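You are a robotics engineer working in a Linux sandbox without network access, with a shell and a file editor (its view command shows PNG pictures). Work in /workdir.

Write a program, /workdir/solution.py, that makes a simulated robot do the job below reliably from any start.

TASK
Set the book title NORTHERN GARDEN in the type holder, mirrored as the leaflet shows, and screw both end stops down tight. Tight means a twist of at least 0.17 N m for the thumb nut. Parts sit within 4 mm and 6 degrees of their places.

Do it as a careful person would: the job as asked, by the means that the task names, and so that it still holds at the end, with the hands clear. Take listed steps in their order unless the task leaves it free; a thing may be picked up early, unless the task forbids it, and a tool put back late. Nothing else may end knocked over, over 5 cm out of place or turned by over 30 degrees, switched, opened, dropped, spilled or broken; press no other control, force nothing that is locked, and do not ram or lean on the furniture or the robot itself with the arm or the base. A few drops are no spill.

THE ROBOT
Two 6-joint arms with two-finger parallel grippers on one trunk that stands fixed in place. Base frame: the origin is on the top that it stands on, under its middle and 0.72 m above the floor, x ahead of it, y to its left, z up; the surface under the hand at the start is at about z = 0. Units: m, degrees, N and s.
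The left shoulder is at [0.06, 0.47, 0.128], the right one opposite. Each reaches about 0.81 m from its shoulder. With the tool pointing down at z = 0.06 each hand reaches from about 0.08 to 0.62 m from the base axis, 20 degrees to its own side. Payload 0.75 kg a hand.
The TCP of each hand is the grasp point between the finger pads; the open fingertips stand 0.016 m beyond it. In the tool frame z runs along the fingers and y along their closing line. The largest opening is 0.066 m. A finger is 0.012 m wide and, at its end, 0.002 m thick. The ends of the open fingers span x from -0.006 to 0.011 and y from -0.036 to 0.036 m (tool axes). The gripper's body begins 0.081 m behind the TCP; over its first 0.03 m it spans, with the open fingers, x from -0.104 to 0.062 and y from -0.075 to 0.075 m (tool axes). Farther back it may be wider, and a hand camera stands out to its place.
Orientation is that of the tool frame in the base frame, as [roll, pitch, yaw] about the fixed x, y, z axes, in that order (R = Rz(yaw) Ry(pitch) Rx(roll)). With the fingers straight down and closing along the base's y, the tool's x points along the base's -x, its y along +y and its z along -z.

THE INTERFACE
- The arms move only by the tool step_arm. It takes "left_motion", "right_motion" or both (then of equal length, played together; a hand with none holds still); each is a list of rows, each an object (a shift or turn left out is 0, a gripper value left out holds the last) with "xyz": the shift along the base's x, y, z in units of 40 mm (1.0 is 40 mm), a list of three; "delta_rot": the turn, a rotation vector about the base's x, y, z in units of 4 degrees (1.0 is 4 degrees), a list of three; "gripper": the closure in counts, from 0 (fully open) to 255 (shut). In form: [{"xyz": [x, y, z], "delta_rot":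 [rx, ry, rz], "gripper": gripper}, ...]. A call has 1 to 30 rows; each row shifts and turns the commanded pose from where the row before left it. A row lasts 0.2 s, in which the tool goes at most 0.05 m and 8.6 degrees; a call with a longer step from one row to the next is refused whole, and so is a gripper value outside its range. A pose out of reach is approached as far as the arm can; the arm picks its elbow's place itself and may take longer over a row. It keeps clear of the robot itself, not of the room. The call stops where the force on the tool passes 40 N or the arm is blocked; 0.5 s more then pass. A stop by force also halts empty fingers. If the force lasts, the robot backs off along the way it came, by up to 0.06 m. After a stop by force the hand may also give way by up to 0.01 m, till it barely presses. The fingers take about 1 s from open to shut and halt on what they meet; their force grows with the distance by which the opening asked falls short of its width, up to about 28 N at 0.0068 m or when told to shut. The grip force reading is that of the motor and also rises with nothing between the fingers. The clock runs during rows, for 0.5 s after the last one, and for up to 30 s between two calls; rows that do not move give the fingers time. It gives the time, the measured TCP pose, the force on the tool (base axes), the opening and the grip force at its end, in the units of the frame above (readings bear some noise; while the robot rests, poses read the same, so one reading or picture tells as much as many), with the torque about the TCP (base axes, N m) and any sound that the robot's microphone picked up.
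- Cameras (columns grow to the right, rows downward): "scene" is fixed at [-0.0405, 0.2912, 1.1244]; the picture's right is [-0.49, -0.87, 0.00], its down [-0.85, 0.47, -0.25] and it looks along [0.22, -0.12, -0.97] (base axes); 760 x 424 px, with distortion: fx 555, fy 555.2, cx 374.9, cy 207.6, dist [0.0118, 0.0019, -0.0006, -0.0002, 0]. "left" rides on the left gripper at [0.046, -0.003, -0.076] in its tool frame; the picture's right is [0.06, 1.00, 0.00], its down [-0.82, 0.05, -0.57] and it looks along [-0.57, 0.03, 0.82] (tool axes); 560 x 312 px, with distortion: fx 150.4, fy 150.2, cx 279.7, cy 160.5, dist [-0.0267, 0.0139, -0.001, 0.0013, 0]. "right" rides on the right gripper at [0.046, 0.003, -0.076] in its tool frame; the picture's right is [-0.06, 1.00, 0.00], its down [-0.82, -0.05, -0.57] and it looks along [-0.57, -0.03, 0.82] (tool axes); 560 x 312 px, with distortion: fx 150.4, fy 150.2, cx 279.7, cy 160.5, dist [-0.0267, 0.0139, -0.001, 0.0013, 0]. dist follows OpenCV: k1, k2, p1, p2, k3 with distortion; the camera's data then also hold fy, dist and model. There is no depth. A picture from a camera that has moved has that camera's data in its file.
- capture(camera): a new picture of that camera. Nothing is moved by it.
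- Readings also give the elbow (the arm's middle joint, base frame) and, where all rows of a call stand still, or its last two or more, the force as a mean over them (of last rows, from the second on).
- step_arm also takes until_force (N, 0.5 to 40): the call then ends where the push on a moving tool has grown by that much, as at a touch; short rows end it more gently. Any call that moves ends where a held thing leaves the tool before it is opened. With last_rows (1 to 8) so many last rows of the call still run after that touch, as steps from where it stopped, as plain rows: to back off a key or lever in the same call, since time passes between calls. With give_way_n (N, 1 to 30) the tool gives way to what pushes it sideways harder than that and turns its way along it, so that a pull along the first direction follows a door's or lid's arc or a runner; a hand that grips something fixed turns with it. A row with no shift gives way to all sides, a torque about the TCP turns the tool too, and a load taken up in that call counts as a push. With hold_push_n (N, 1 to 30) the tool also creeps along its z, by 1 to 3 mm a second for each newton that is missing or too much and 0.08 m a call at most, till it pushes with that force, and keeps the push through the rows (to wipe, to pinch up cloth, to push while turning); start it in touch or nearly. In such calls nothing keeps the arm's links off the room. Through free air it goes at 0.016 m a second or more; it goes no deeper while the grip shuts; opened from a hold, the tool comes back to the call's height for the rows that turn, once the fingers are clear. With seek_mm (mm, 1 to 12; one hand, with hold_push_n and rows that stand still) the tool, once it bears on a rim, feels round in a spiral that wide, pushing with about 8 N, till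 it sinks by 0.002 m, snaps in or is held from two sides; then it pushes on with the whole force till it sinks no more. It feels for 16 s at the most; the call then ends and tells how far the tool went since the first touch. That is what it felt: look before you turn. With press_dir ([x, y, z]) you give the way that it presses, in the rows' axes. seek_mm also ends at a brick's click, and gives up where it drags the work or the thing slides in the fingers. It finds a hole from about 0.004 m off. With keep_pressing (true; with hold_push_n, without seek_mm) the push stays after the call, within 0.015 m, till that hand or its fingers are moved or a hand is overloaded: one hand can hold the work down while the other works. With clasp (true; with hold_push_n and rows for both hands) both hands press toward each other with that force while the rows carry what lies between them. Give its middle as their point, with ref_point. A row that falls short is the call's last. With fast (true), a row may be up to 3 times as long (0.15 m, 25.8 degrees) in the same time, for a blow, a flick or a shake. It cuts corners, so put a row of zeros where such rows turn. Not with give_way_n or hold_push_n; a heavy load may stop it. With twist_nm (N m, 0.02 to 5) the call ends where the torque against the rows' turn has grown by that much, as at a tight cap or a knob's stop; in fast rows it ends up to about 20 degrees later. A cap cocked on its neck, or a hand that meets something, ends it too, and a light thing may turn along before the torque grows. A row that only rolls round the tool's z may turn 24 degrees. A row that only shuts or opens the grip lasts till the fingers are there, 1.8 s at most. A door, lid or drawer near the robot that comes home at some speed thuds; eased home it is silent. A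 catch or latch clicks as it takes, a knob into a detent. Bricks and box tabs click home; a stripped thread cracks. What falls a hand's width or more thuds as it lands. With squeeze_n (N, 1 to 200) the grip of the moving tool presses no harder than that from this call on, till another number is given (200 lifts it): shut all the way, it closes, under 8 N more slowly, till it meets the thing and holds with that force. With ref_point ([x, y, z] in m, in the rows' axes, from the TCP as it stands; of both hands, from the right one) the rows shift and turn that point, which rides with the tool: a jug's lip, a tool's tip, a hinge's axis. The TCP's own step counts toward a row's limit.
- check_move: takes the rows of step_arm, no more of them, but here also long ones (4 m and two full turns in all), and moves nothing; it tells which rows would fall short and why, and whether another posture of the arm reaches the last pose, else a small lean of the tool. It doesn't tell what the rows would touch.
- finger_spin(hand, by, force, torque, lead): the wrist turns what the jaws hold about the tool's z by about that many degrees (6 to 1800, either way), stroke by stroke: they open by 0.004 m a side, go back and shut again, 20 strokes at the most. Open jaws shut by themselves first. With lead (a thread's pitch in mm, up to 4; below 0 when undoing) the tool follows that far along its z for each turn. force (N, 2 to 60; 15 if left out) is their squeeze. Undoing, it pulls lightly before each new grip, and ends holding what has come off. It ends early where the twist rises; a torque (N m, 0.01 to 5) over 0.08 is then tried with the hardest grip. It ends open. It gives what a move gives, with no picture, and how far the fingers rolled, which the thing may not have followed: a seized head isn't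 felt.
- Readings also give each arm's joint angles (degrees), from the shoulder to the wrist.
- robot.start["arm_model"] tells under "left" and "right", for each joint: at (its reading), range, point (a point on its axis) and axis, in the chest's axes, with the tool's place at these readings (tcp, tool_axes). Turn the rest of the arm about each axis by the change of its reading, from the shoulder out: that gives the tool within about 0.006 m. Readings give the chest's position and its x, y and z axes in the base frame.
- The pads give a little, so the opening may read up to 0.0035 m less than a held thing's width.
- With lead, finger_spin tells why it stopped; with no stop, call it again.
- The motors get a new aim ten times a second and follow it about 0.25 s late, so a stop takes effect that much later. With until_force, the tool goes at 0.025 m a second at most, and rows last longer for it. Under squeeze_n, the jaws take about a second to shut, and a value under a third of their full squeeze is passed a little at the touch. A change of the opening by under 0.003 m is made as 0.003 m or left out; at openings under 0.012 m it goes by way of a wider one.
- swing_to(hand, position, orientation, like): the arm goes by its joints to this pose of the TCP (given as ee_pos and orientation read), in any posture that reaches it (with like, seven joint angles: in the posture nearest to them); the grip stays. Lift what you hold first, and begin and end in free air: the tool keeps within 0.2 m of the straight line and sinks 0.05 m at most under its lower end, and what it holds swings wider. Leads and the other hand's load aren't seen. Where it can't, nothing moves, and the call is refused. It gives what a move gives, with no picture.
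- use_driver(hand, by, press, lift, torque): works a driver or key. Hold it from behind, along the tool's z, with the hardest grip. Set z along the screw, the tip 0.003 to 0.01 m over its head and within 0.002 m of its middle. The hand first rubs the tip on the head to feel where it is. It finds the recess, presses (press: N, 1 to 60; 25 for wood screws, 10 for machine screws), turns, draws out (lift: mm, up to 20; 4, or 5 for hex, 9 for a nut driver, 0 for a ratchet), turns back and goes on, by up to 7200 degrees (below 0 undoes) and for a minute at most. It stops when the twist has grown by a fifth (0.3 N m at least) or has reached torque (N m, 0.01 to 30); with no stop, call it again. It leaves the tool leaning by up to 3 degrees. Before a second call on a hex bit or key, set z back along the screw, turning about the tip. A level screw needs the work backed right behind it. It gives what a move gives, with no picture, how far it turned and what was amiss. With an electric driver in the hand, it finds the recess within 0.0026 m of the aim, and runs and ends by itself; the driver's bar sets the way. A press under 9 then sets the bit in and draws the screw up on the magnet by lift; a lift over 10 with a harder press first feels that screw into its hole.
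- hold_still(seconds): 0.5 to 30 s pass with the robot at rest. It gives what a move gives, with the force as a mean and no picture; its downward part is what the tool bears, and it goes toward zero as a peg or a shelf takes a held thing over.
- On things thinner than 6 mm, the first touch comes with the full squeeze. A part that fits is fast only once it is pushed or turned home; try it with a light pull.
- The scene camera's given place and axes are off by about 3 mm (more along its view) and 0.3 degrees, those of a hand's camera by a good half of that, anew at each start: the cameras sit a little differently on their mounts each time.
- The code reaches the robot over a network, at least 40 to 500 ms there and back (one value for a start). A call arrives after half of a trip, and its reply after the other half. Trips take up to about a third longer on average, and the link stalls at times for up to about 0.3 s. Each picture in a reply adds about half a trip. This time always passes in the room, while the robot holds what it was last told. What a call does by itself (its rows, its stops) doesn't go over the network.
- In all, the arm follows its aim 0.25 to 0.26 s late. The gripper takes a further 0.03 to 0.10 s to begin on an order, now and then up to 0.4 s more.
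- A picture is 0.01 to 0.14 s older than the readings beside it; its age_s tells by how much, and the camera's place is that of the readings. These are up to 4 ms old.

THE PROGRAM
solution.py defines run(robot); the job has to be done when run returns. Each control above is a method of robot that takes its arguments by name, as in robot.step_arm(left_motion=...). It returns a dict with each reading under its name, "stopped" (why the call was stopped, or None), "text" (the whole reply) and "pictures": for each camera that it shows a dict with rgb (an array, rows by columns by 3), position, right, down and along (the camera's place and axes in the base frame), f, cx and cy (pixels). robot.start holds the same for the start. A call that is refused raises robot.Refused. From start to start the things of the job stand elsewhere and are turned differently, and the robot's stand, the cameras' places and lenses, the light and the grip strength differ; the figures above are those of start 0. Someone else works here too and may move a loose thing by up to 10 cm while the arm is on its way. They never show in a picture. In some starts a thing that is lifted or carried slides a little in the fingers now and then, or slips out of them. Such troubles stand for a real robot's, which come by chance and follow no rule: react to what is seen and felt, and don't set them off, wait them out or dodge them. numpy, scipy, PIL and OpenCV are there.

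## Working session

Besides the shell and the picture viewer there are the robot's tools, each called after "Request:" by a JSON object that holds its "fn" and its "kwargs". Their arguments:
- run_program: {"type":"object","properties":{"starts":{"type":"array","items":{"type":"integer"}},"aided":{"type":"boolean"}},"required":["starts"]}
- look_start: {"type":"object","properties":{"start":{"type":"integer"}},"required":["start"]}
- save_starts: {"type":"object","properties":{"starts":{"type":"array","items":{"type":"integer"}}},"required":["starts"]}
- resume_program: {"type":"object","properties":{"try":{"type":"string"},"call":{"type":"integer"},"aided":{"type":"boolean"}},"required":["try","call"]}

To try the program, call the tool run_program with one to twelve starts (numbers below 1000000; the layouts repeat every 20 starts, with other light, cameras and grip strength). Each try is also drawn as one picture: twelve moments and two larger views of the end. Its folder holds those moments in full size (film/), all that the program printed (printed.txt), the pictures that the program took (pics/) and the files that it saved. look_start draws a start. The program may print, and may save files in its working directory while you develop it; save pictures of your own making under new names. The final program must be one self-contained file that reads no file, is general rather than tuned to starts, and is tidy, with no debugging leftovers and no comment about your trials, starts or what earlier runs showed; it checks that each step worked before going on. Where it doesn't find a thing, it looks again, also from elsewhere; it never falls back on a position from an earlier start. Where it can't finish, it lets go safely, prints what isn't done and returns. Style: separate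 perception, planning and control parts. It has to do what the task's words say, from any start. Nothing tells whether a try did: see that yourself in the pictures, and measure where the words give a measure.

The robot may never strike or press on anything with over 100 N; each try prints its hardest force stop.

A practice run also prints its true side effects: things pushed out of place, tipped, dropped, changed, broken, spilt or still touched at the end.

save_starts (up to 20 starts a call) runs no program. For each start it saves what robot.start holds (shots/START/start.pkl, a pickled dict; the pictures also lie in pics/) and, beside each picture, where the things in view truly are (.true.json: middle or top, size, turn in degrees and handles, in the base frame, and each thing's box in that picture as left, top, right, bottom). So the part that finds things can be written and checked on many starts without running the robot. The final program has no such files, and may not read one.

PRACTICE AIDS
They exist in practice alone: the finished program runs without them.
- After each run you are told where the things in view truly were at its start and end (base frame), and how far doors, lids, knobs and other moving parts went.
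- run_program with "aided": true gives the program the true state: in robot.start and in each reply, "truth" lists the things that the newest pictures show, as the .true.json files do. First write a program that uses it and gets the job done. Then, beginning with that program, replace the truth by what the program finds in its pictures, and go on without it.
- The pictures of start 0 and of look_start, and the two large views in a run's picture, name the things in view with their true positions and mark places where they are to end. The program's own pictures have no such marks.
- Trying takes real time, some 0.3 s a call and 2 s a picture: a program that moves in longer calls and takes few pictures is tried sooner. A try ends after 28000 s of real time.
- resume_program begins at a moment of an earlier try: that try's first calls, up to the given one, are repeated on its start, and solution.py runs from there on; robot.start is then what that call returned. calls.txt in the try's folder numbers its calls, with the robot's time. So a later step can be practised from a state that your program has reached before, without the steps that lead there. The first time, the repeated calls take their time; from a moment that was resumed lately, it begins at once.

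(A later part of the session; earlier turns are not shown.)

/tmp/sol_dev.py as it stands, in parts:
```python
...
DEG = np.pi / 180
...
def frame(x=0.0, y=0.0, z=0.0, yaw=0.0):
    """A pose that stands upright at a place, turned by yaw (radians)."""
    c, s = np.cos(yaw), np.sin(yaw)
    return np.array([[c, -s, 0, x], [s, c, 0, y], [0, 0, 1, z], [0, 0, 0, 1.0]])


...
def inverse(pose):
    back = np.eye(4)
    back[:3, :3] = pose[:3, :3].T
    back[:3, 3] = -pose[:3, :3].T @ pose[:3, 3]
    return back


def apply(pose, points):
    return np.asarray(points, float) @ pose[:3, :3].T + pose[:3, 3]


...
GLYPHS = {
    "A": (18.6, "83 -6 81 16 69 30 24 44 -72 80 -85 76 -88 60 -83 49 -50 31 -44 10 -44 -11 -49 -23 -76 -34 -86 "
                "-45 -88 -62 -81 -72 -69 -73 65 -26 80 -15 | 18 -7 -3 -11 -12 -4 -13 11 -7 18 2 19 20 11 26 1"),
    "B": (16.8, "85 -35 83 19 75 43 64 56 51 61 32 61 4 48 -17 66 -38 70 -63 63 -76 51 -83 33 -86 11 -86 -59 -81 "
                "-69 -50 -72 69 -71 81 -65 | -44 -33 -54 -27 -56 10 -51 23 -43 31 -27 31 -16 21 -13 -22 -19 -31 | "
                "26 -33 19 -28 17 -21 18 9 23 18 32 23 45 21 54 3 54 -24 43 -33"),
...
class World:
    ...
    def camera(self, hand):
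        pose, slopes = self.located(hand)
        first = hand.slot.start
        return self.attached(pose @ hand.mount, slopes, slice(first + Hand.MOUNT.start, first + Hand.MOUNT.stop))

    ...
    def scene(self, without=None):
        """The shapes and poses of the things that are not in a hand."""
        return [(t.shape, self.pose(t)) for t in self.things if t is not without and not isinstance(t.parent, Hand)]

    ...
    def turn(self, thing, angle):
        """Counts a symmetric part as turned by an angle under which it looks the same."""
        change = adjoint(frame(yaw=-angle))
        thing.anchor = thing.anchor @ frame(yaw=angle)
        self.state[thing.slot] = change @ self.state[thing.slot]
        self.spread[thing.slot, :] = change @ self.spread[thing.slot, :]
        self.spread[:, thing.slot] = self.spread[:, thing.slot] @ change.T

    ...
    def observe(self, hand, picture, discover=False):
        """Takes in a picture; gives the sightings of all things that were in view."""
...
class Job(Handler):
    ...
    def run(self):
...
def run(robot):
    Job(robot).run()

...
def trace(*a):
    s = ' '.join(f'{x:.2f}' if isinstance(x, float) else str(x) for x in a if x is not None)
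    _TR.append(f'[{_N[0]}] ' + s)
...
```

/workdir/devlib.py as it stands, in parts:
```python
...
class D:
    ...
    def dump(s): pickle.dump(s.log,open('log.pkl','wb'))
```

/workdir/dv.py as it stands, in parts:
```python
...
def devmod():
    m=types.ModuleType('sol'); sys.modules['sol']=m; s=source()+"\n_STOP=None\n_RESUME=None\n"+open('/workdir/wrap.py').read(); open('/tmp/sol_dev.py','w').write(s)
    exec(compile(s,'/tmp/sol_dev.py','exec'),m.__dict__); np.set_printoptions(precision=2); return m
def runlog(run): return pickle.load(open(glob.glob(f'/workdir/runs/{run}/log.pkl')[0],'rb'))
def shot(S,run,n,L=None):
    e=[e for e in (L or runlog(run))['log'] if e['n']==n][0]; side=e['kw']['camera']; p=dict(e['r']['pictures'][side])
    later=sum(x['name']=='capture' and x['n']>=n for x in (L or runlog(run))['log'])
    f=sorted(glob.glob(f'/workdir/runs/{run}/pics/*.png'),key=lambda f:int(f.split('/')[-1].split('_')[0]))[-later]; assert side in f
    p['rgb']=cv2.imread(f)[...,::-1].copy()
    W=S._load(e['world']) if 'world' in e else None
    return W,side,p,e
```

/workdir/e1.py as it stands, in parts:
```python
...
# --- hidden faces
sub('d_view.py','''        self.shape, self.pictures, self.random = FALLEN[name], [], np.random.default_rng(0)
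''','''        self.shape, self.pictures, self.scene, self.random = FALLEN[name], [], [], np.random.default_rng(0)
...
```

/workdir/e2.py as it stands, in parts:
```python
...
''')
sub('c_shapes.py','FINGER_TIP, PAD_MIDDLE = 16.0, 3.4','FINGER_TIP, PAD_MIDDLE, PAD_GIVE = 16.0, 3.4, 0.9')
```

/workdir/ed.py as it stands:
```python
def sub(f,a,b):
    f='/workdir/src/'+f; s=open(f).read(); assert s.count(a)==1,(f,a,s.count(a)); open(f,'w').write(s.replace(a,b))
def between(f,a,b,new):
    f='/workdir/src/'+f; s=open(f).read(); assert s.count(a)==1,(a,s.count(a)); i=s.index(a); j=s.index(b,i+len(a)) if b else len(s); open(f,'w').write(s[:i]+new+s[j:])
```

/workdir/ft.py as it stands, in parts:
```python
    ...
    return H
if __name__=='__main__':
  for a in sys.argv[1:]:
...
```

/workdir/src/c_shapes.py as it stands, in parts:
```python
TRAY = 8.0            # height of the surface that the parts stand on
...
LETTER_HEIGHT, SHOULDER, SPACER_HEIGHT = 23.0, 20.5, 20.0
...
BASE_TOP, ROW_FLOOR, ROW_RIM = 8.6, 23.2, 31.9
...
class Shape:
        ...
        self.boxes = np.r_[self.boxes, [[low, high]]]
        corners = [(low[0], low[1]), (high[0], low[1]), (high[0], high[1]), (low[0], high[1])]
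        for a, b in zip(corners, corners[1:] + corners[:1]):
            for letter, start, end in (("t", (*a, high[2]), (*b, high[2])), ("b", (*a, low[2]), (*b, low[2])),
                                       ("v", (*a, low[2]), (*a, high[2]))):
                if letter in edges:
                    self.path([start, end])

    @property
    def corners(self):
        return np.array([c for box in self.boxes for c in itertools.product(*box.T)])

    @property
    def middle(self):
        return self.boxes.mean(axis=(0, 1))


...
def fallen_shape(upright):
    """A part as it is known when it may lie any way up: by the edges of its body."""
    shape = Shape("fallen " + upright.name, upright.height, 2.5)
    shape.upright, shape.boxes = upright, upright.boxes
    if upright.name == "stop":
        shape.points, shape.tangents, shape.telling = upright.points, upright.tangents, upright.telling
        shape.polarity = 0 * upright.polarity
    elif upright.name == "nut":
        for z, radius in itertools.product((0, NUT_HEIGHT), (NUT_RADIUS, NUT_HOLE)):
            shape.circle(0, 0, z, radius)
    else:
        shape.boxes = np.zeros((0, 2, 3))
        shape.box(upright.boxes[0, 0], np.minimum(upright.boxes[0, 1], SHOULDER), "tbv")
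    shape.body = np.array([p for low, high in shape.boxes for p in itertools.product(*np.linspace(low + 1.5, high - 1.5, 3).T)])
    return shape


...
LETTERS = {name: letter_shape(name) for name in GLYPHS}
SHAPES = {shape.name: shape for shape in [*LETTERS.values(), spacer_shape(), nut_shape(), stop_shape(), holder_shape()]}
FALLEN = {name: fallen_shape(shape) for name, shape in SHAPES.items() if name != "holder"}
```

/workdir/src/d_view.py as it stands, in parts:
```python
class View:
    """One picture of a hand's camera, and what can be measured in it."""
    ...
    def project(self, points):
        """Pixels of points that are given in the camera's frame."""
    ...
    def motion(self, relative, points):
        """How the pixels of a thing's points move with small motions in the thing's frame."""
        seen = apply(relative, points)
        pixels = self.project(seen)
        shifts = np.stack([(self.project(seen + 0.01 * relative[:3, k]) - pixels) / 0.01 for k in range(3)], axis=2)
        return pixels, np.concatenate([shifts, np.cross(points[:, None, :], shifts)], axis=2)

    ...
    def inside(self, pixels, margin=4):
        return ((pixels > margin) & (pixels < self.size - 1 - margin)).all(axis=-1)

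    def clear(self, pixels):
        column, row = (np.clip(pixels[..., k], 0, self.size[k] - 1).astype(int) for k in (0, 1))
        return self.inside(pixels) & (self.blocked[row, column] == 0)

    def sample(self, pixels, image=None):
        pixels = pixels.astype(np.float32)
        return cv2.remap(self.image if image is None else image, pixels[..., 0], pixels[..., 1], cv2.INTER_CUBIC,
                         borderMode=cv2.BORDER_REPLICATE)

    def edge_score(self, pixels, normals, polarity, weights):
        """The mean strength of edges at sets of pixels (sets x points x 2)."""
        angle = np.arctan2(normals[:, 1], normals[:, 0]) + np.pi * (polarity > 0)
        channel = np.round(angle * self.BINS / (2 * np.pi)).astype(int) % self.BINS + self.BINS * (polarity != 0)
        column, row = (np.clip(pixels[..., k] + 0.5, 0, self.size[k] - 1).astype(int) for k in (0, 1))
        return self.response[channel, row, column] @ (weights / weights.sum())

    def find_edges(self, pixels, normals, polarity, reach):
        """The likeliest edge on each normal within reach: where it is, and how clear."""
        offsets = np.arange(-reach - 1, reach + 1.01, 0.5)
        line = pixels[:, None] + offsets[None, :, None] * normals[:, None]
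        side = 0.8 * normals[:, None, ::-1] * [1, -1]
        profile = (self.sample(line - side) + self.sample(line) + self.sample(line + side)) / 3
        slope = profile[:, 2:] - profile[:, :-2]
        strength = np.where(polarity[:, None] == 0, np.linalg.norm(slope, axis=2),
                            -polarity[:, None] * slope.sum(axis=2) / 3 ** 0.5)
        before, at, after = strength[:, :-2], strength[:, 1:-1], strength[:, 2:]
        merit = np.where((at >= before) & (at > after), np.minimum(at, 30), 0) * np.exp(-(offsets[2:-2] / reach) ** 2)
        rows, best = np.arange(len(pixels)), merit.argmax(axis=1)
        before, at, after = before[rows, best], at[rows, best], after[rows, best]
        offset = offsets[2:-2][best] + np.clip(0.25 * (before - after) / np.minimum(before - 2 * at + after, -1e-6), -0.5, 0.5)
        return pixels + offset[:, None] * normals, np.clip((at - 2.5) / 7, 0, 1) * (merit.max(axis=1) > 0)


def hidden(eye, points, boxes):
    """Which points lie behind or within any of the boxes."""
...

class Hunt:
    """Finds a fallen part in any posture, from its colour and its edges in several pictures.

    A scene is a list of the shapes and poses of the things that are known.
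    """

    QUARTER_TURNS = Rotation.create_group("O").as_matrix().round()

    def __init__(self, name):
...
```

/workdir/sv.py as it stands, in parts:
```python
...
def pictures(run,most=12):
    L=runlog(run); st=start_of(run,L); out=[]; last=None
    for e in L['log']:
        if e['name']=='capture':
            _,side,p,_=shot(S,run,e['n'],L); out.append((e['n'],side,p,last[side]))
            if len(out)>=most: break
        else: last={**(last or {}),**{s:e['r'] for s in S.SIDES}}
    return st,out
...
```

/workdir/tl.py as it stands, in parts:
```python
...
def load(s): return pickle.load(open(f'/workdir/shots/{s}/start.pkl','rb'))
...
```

```bash
cd /workdir; cat > e3.py <<'E'
from ed import *
sub('c_shapes.py','''    shape.body = np.array([p for low, high in shape.boxes for p in itertools.product(*np.linspace(low + 1.5, high - 1.5, 3).T)])
    return shape
''','''    skin = []
    for (low, high), normal in itertools.product(shape.boxes, (X, Y, Z, -X, -Y, -Z)):
        for shares in itertools.product(*([(1 + n) / 2] if n else [0.27, 0.5, 0.73] for n in normal)):
            point = low + shares * (high - low)
            covered = ((point + normal > shape.boxes[:, 0]) & (point + normal < shape.boxes[:, 1])).all(axis=1).any()
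            if not covered and np.linalg.norm(shape.points - point, axis=1).min() > 3:
                skin.append((point, normal))
    shape.skin, shape.normals = np.array(skin[::len(skin) // 60 + 1]).transpose(1, 0, 2)
    return shape
''')
sub('c_shapes.py','''by the edges of its body."""''','''by the edges of its body and the plain skin between them."""''')
sub('c_shapes.py','''    @property
    def middle(self):
        return self.boxes.mean(axis=(0, 1))
''','''    @property
    def middle(self):
        return self.boxes.mean(axis=(0, 1))

    @property
    def material(self):
        return "brass" if self.upright.name in GLYPHS else "blue" if self.upright.name == "stop" else "steel"
''')
sub('d_view.py','''    def clear(self, pixels):
        column, row = (np.clip(pixels[..., k], 0, self.size[k] - 1).astype(int) for k in (0, 1))
        return self.inside(pixels) & (self.blocked[row, column] == 0)
''','''    def cells(self, pixels):
        """The rows and columns nearest to pixels."""
        return tuple(np.clip(pixels[..., k] + 0.5, 0, self.size[k] - 1).astype(int) for k in (1, 0))

    def clear(self, pixels):
        return self.inside(pixels) & (self.blocked[self.cells(pixels)] == 0)
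''')
sub('d_view.py','''        column, row = (np.clip(pixels[..., k] + 0.5, 0, self.size[k] - 1).astype(int) for k in (0, 1))
        return self.response[channel, row, column] @ (weights / weights.sum())
''','''        return self.response[(channel, *self.cells(pixels))] @ (weights / weights.sum())
''')
sub('d_view.py','''    def find_edges(self, pixels, normals, polarity, reach):''','''    def render(self, boxes):
        """For each pixel: the depth of the nearest box (corners and pose), its number, and the axis of its face."""
        pixels = np.stack(np.meshgrid(*map(np.arange, self.size)), axis=2).astype(np.float32)
        rays = cv2.undistortPoints(((pixels - self.centre) / self.focal).reshape(-1, 1, 2), np.eye(3), self.distortion)
        rays = np.dstack([rays.reshape(pixels.shape), np.ones(pixels.shape[:2])])
        depth, number, axis = (np.full(pixels.shape[:2], value) for value in (np.inf, -1, 0))
        for k, (box, pose) in enumerate(boxes):
            corners = apply(pose, list(itertools.product(*box.T)))
            if corners[:, 2].max() > 10:
                window = tuple(slice(cells.min(), cells.max() + 1) for cells in self.cells(self.project(corners)))
                ends = (box - inverse(pose)[:3, 3])[:, None, None] / (rays[window] @ pose[:3, :3] + 1e-9)
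                enter, leave = ends.min(axis=0), ends.max(axis=0).min(axis=2)
                hit = (enter.max(axis=2) < np.minimum(leave, depth[window])) & (leave > 0)
                depth[window][hit], number[window][hit], axis[window][hit] = enter[hit].max(axis=1), k, enter[hit].argmax(axis=1)
        return depth, number, axis

    def tint(self, material):
        """From -1 to 1, how much each pixel looks like a material."""
        red, green, blue = self.image.transpose(2, 0, 1)
        total = red + green + blue + 30
        if material == "brass":
            tint = np.maximum(((np.minimum(red, 1.3 * green) - blue) / total - 0.1) / 0.08, np.minimum((total - 690) / 60, 0.3))
        elif material == "blue":
            tint = ((blue - np.maximum(red, 0.85 * green)) / total - 0.07) / 0.04
        else:
            tint = np.minimum(2 - (np.abs(2 * green - red - blue) + 0.5 * np.abs(red - blue)) / total / 0.03, (total - 280) / 100)
        return np.clip(tint, -1, 1)

    def find_edges(self, pixels, normals, polarity, reach):''')
between('d_view.py','class Hunt:',None,'''class Clue:
    """What one picture shows of a material, apart from the things that are known.

    A scene is a list of the shapes and poses of those things.
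    """

    def __init__(self, view, camera, scene, material):
        self.view, self.eye, self.back = view, camera[:3, 3], inverse(camera)
        boxes = [(shape, box, self.back @ pose) for shape, pose in scene for box in shape.boxes]
        self.depth, number, axis = view.render([entry[1:] for entry in boxes])
        alike, letter, metal = np.array([(shape.material == material and box[1, 2] != BASE_TOP, shape.name in LETTERS,
                                          shape.name == "holder") for shape, box, _ in boxes] + [(False,) * 3])[number].transpose(2, 0, 1)
        glyph, tint = letter & (axis == 2), view.tint(material)
        self.tint = np.where(glyph, cv2.GaussianBlur(tint, (0, 0), 2.5), np.minimum(tint, 1 - alike)).astype(np.float32)
        self.edges = view.response[:View.BINS // 2].copy()
        self.roughness = self.edges.max(axis=0)
        seams = cv2.morphologyEx((3 * number + axis).astype(np.int16), cv2.MORPH_GRADIENT, np.ones((5, 5))) != 0
        self.promise = np.maximum(self.tint, 0)
        if material == "steel":
            self.promise = np.maximum(self.promise, 2.5 * (self.roughness - 0.2) * (metal & alike & ~seams))
        view.response = None

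    def locate(self, points):
        """The pixels of points; which of them are in view, and which lie behind a known thing."""
        seen = apply(self.back, points)
        pixels = self.view.project(seen)
        return pixels, self.view.clear(pixels), seen[..., 2] > self.depth[self.view.cells(pixels)] + 3


class Hunt:
    """Finds a fallen part in any posture, from its colour and its edges in several pictures."""

    QUARTER_TURNS = Rotation.create_group("O").as_matrix().round()
    MERIT = np.array([1, -0.5, 0.25])    # of its edges, of edges on its skin, and of its colour

    def __init__(self, name):
        self.shape, self.clues, self.scene, self.random = FALLEN[name], [], [], np.random.default_rng(0)
        octants = self.shape.middle + 300 * np.array(list(itertools.product((-1, 1), repeat=3)))
        self.facing = np.array([~hidden(eye, self.shape.points, self.shape.boxes) for eye in octants])

    def add(self, view, camera, scene):
        self.scene = scene
        self.clues.append(Clue(view, camera, scene, self.shape.material))

    def places(self, centre, reach):
        """Where something of the part's look and size lies on what is known, the likeliest first."""
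        offsets = np.arange(-reach - 30, reach + 30.1, 2)
        places = np.stack(np.broadcast_arrays(centre[0] + offsets, centre[1] + offsets[:, None], TRAY + 11), axis=2)
        for shape, pose in self.scene:
            own = apply(inverse(pose), places)[..., :2]
            for low, high in shape.boxes if shape is shape.upright else ():
                above = ((own > low[:2] - 2) & (own < high[:2] + 2)).all(axis=2)
                places[above, 2] = np.maximum(places[above, 2], pose[2, 3] + high[2] + 11)
        total, count = np.zeros((2, *places.shape[:2]), np.float32)
        for clue in self.clues:
            pixels, clear, behind = clue.locate(places)
            valid = clear & ~behind & (np.linalg.norm(places[..., :2] - clue.eye[:2], axis=2) < 1.3 * clue.eye[2])
            total += valid * clue.view.sample(pixels, clue.promise)
            count += valid
        blobs = cv2.GaussianBlur(total / np.maximum(count, 1.3), (0, 0), 3)
        blobs -= cv2.morphologyEx(blobs, cv2.MORPH_OPEN, cv2.getStructuringElement(cv2.MORPH_ELLIPSE, (23, 23)))
        distance = np.hypot(offsets, offsets[:, None]) / reach
        peaks = (blobs == cv2.dilate(blobs, np.ones((13, 13)))) & (blobs > 0.13) & (distance < 1)
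        return places[peaks][np.argsort((0.2 * distance - blobs)[peaks])]

    def near(self, place):
        """The pictures that show a place best."""
        clues = [clue for clue in self.clues if clue.locate(place)[1]]
        return sorted(clues, key=lambda clue: np.linalg.norm(clue.eye - place))[:7]

    def score(self, turns, middles, clues):
        """For each of many poses: how strong the edges are, how rough the skin is, and how right its colour."""
        shape, sums, totals = self.shape, np.zeros((3, len(turns))), np.zeros((3, len(turns)))
        points, tangents, skin, normals = (part @ turns.transpose(0, 2, 1) for part in (
            shape.points - shape.middle, shape.tangents, shape.skin - shape.middle, shape.normals))
        for clue in clues:
            rays = (clue.eye - middles) / np.linalg.norm(clue.eye - middles, axis=1)[:, None]
            pixels, clear, behind = clue.locate(points + middles[:, None])
            along = tangents @ clue.view.motion(clue.back, middles[:1])[1][0, :, :3].T
            weights = self.facing[(np.einsum("ni,nij->nj", rays, turns) > 0) @ [4, 2, 1]] * clear * np.linalg.norm(along, axis=2)
            channel = np.round(np.arctan2(along[..., 0], -along[..., 1]) * View.BINS / (2 * np.pi)).astype(int) % len(clue.edges)
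            edges = (clue.edges[(channel, *clue.view.cells(pixels))] * weights * ~behind).sum(axis=1)
            length = (weights * (1 - 0.7 * behind)).sum(axis=1)
            pixels, clear, behind = clue.locate(skin + middles[:, None])
            weights = np.maximum(np.einsum("ni,nki->nk", rays, normals) - 0.25, 0) * clear * ~behind
            cells = clue.view.cells(pixels)
            sums += [edges, (clue.roughness[cells] * weights).sum(axis=1), (clue.tint[cells] * weights).sum(axis=1)]
            totals += [length, weights.sum(axis=1), weights.sum(axis=1)]
        return (sums + [[0], [1], [0]]) / (totals + [[10], [2], [2]])

    def fit(self, place):
        """The pose near a place that suits the pictures best, by a random search; and its scores."""
        clues, random = self.near(place), self.random

        def merit():
            return self.MERIT @ self.score(turns, middles, clues)

        level = Rotation.from_euler("z", random.uniform(0, 2 * np.pi, (1200, 1))).as_matrix() @ np.tile(self.QUARTER_TURNS, (50, 1, 1))
        turns = np.r_[level, Rotation.from_quat(random.normal(size=(1200, 4))).as_matrix()]
        middles = place + random.normal(0, 0.07 * np.ptp(self.shape.skin, axis=0).max() + 2, (len(turns), 3))
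        merits = merit()
        for size, count in zip(np.geomspace(2.5, 0.3, 14), np.geomspace(48, 3, 14).astype(int)):
            best = np.argsort(-merits)[:count]
            changes = random.normal(0, size, (2, count, 24, 3)) * (random.random((2, count, 24, 3)) < 0.6)
            changes[:, :, 0] = 0
            turns = Rotation.from_rotvec(changes[0].reshape(-1, 3) * 3.5 * DEG).as_matrix() @ turns[best].repeat(24, axis=0)
            middles = (middles[best, None] + changes[1]).reshape(-1, 3)
            merits = merit()
            best = merits.reshape(count, 24).argmax(axis=1) + 24 * np.arange(count)
            turns, middles, merits = turns[best], middles[best], merits[best]
        best = merits.argmax()
        return self.pose(turns[best], middles[best]), self.score(turns[best, None], middles[best, None], clues)[:, 0]

    def pose(self, turn, middle):
        pose = frame(*middle - turn @ self.shape.middle)
        pose[:3, :3] = turn
        return pose

    def likeness(self, letter, pose, clues):
        """How much the face of a letter in that pose looks like its glyph; middling if it is hidden."""
        drawn = cv2.fillPoly(np.zeros((120, 120), np.float32), [np.round(4 * loop + 60).astype(np.int32) for loop in letter.loops], 1.0)
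        grid = np.array(list(itertools.product(np.arange(-9, 9.1), np.arange(1.5 - letter.width / 2, letter.width / 2 - 1.4))))
        strokes = cv2.GaussianBlur(drawn, (0, 0), 4)[tuple((4 * grid + 60).astype(int).T[::-1])]
        strokes = (strokes - strokes.mean()) / strokes.std()
        face = apply(pose, np.c_[grid, np.full(len(grid), LETTER_HEIGHT - 0.5)])
        total, weight = 0.034 - 0.004 * abs(pose[2, 2]), 0.1
        for clue in clues:
            ray, (pixels, clear, behind) = clue.eye - face.mean(axis=0), clue.locate(face)
            squareness = ray @ pose[:3, 2] / np.linalg.norm(ray)
            if squareness > 0.3 and clear.all() and behind.mean() < 0.25:
                greys = clue.view.sample(pixels + np.array(list(itertools.product((-1, 0, 1), repeat=2)))[:, None]).mean(axis=2)
                share = (squareness * 150 / np.linalg.norm(ray)) ** 2
                total += share * (greys @ strokes / len(grid) / np.maximum(greys.std(axis=1), 15)).max()
                weight += share
        return total / weight

    def read(self, pose, names):
        """Which of the letters a block is, and its pose with the face where the glyph is."""
        middle = apply(pose, self.shape.middle)
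        clues, turns = self.near(middle), pose[:3, :3] @ self.QUARTER_TURNS
        edges = self.score(turns, np.tile(middle, (len(turns), 1)), clues)[0]
        options = [(self.likeness(LETTERS[name], self.pose(turn, middle), clues) - 0.15 * max(turn[2, 2], 0) + 0.5 * edge,
                    name, self.pose(turn, middle)) for turn, edge in zip(turns, edges) for name in names]
        trace("   faces", *(f"{o[0]:.2f}{o[1]}{np.round(o[2][:3, 2], 1)}" for o in sorted(options, key=lambda o: -o[0])[:9:2]))
        return max(options, key=lambda option: option[0])[1:]
''')
E
PYTHONPATH=. python e3.py; cat > mkds.py <<'E'
# dataset of searches in run 022: pictures of the ring(s), scene, true place
from dv import *
import re
S=devmod(); out=[]
def case(run,name,lo,hi,true=None,tag=''):
    L=runlog(run); vs=[]
    for e in L['log']:
        if lo<e['n']<=hi and 'world' in e:
            W,side,p,e=shot(S,run,e['n'],L); hand=W.hands[side]; W.observe(hand,p)
            vs.append(dict(pic=p,cam=W.camera(hand)[0],blocked=W.view.blocked,things=[(s.name,q) for s,q in W.scene() if not(s.name==' ' and name!=' ' and np.linalg.norm(q[:2,3]-true[:2])<8) and s is s.upright]))
    H=[x for x in L['start']['truth'] if 'holder' in x['name']][0]
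    true=np.array(true,float)
    if tag=='true': true[:2]+=W.pose(W.holder)[:2,3]-1000*np.array(H['centre'][:2])
    out.append(dict(tag=f'{run[4:]}:{lo}',name=name,views=vs,place=true,drop=true)); print(out[-1]['tag'],len(vs),true)
case('022_start35','H',121,136,[199,-26.8,45.9]); case('022_start35','H',150,158,[191.8,-163,18.9])
case('022_start32','R',102,118,[258.6,110.2,25.2]); case('022_start32','R',161,177,[284.8,171.5,18.5]); case('022_start32','R',244,260,[318.6,-149.1,20.1]); case('022_start32','stop',134,150,[300.8,131.5,22.5])
case('022_start33','O',68,118,[214,-101,29],'true'); case('022_start33','O',140,156,[229.6,-74.1,27.1]); case('022_start33','N',327,343,[289.9,95.8,18.8])
case('022_start33',' ',542,551,[220,59,59],'true'); case('022_start33',' ',563,600,[220,59,59],'true')
case('022_start36',' ',200,217,[191.7,111.8,25]); case('022_start36',' ',244,253,[199,50,46],'true'); case('022_start36',' ',244,275,[199,50,46],'true'); case('022_start36','E',356,368,[165,110.7,24.6]); case('022_start36','E',395,409,[143.1,9.8,16.2])
for k in range(1,7):
    for j,d in pickle.load(open(f'drops_020_start{k}.pkl','rb')).items():
        if len(d['views'])<3: continue
        off=[p for n,p in d['views'][-1]['things'] if n=='holder'][0][:3,3]-(220,15,8); off[2]=0
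        out.append(dict(tag=f'{k}:{j}',name=d['name'],views=d['views'][1:],place=d['place']+off,drop=d['drop'],true=d['true']))
pickle.dump(out,open('ds.pkl','wb')); print(len(out))
E
export OMP_NUM_THREADS=1 OPENBLAS_NUM_THREADS=1; python mkds.py
cat > ft2.py <<'E'
from dv import *
S=devmod(); D=pickle.load(open('ds.pkl','rb'))
def hunt(d):
    H=S.Hunt(d['name'])
    for v in d['views']:
        V=S.View(v['pic']); V.blocked=v['blocked']; H.add(V,v['cam'],[(S.SHAPES[n],p) for n,p in d['views'][-1]['things']])
    return H
if __name__=='__main__':
  for k in eval(sys.argv[1]):
    d=D[k]; t0=time.time(); H=hunt(d); t1=time.time()-t0; C=H.places(d['place'],130); C=[c for c in C if 105<c[0]<390 and -385<c[1]<420]; s=''
    for c in C[:int(sys.argv[2])]:
        pose,sc=H.fit(c); mid=S.apply(pose,H.shape.middle); ok=np.linalg.norm((mid-d['place'])[:2])<(16 if d['name']=='stop' else 9)
        s+=f" {'*' if ok else ''}{H.MERIT@sc:.2f}"+(f"({sc[0]:.2f},{sc[1]:.2f},{sc[2]:.2f})" if ok or H.MERIT@sc>.4 else '')
    print(k,d['tag'],repr(d['name']),len(d['views']),len(C),s,f'{t1:.0f}/{time.time()-t0:.0f}s',flush=True)
E
python ft2.py "range(0,16,2)" 4 > o1.txt & python ft2.py "range(1,16,2)" 4 > o2.txt; wait; sort -n o1.txt o2.txt
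```

```text
start35:121 7 [199.  -26.8  45.9]
start35:150 4 [ 191.8 -163.    18.9]
start32:102 8 [258.6 110.2  25.2]
start32:161 8 [284.8 171.5  18.5]
start32:244 8 [ 318.6 -149.1   20.1]
start32:134 8 [300.8 131.5  22.5]
start33:68 24 [211.39 -99.43  29.  ]
start33:140 8 [229.6 -74.1  27.1]
start33:327 8 [289.9  95.8  18.8]
start33:542 4 [216.22  62.98  59.  ]
start33:563 17 [216.26  62.89  59.  ]
start36:200 8 [191.7 111.8  25. ]
start36:244 3 [192.44  46.94  46.  ]
start36:244 14 [192.7   46.82  46.  ]
start36:356 5 [165.  110.7  24.6]
start36:395 6 [143.1   9.8  16.2]
85
0 start35:121 'H' 7 1  *0.74(0.65,0.26,0.88) 2/4s
1 start35:150 'H' 4 2  *0.74(0.68,0.24,0.72) 0.56(0.59,0.17,0.23) 1/3s
2 start32:102 'R' 8 1  *0.77(0.68,0.23,0.82) 2/4s
3 start32:161 'R' 8 2  *0.76(0.66,0.22,0.85) 0.76(0.66,0.24,0.87) 2/5s
4 start32:244 'R' 8 1  *0.68(0.62,0.19,0.63) 2/4s
5 start32:134 'stop' 8 2  *0.56(0.56,0.30,0.62) 0.31 1/10s
6 start33:68 'O' 24 1  *0.40(0.57,0.46,0.21) 5/7s
7 start33:140 'O' 8 1  *0.75(0.67,0.26,0.85) 2/4s
8 start33:327 'N' 8 2  *0.73(0.64,0.25,0.86) 0.35 1/4s
9 start33:542 ' ' 4 16  0.53(0.51,0.36,0.79) 0.48(0.47,0.36,0.78) 0.47(0.42,0.26,0.73) 0.53(0.48,0.30,0.81) 1/3s
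10 start33:563 ' ' 17 10  0.54(0.43,0.14,0.71) 0.41(0.28,0.16,0.82) 0.27 *0.52(0.60,0.14,-0.01) 2/6s
11 start36:200 ' ' 8 8  0.46(0.33,0.22,0.95) *0.77(0.69,0.17,0.67) 0.28 0.31 1/8s
12 start36:244 ' ' 3 11  0.44(0.35,0.22,0.79) 0.45(0.32,0.17,0.88) 0.58(0.55,0.33,0.80) *0.40(0.51,0.23,0.00) 0/3s
13 start36:244 ' ' 14 8  0.45(0.31,0.19,0.96) 0.44(0.27,0.14,0.96) 0.31 0.24 3/8s
14 start36:356 'E' 5 1  *0.75(0.74,0.30,0.65) 1/2s
15 start36:395 'E' 6 1  *0.71(0.65,0.25,0.72) 1/2s
```

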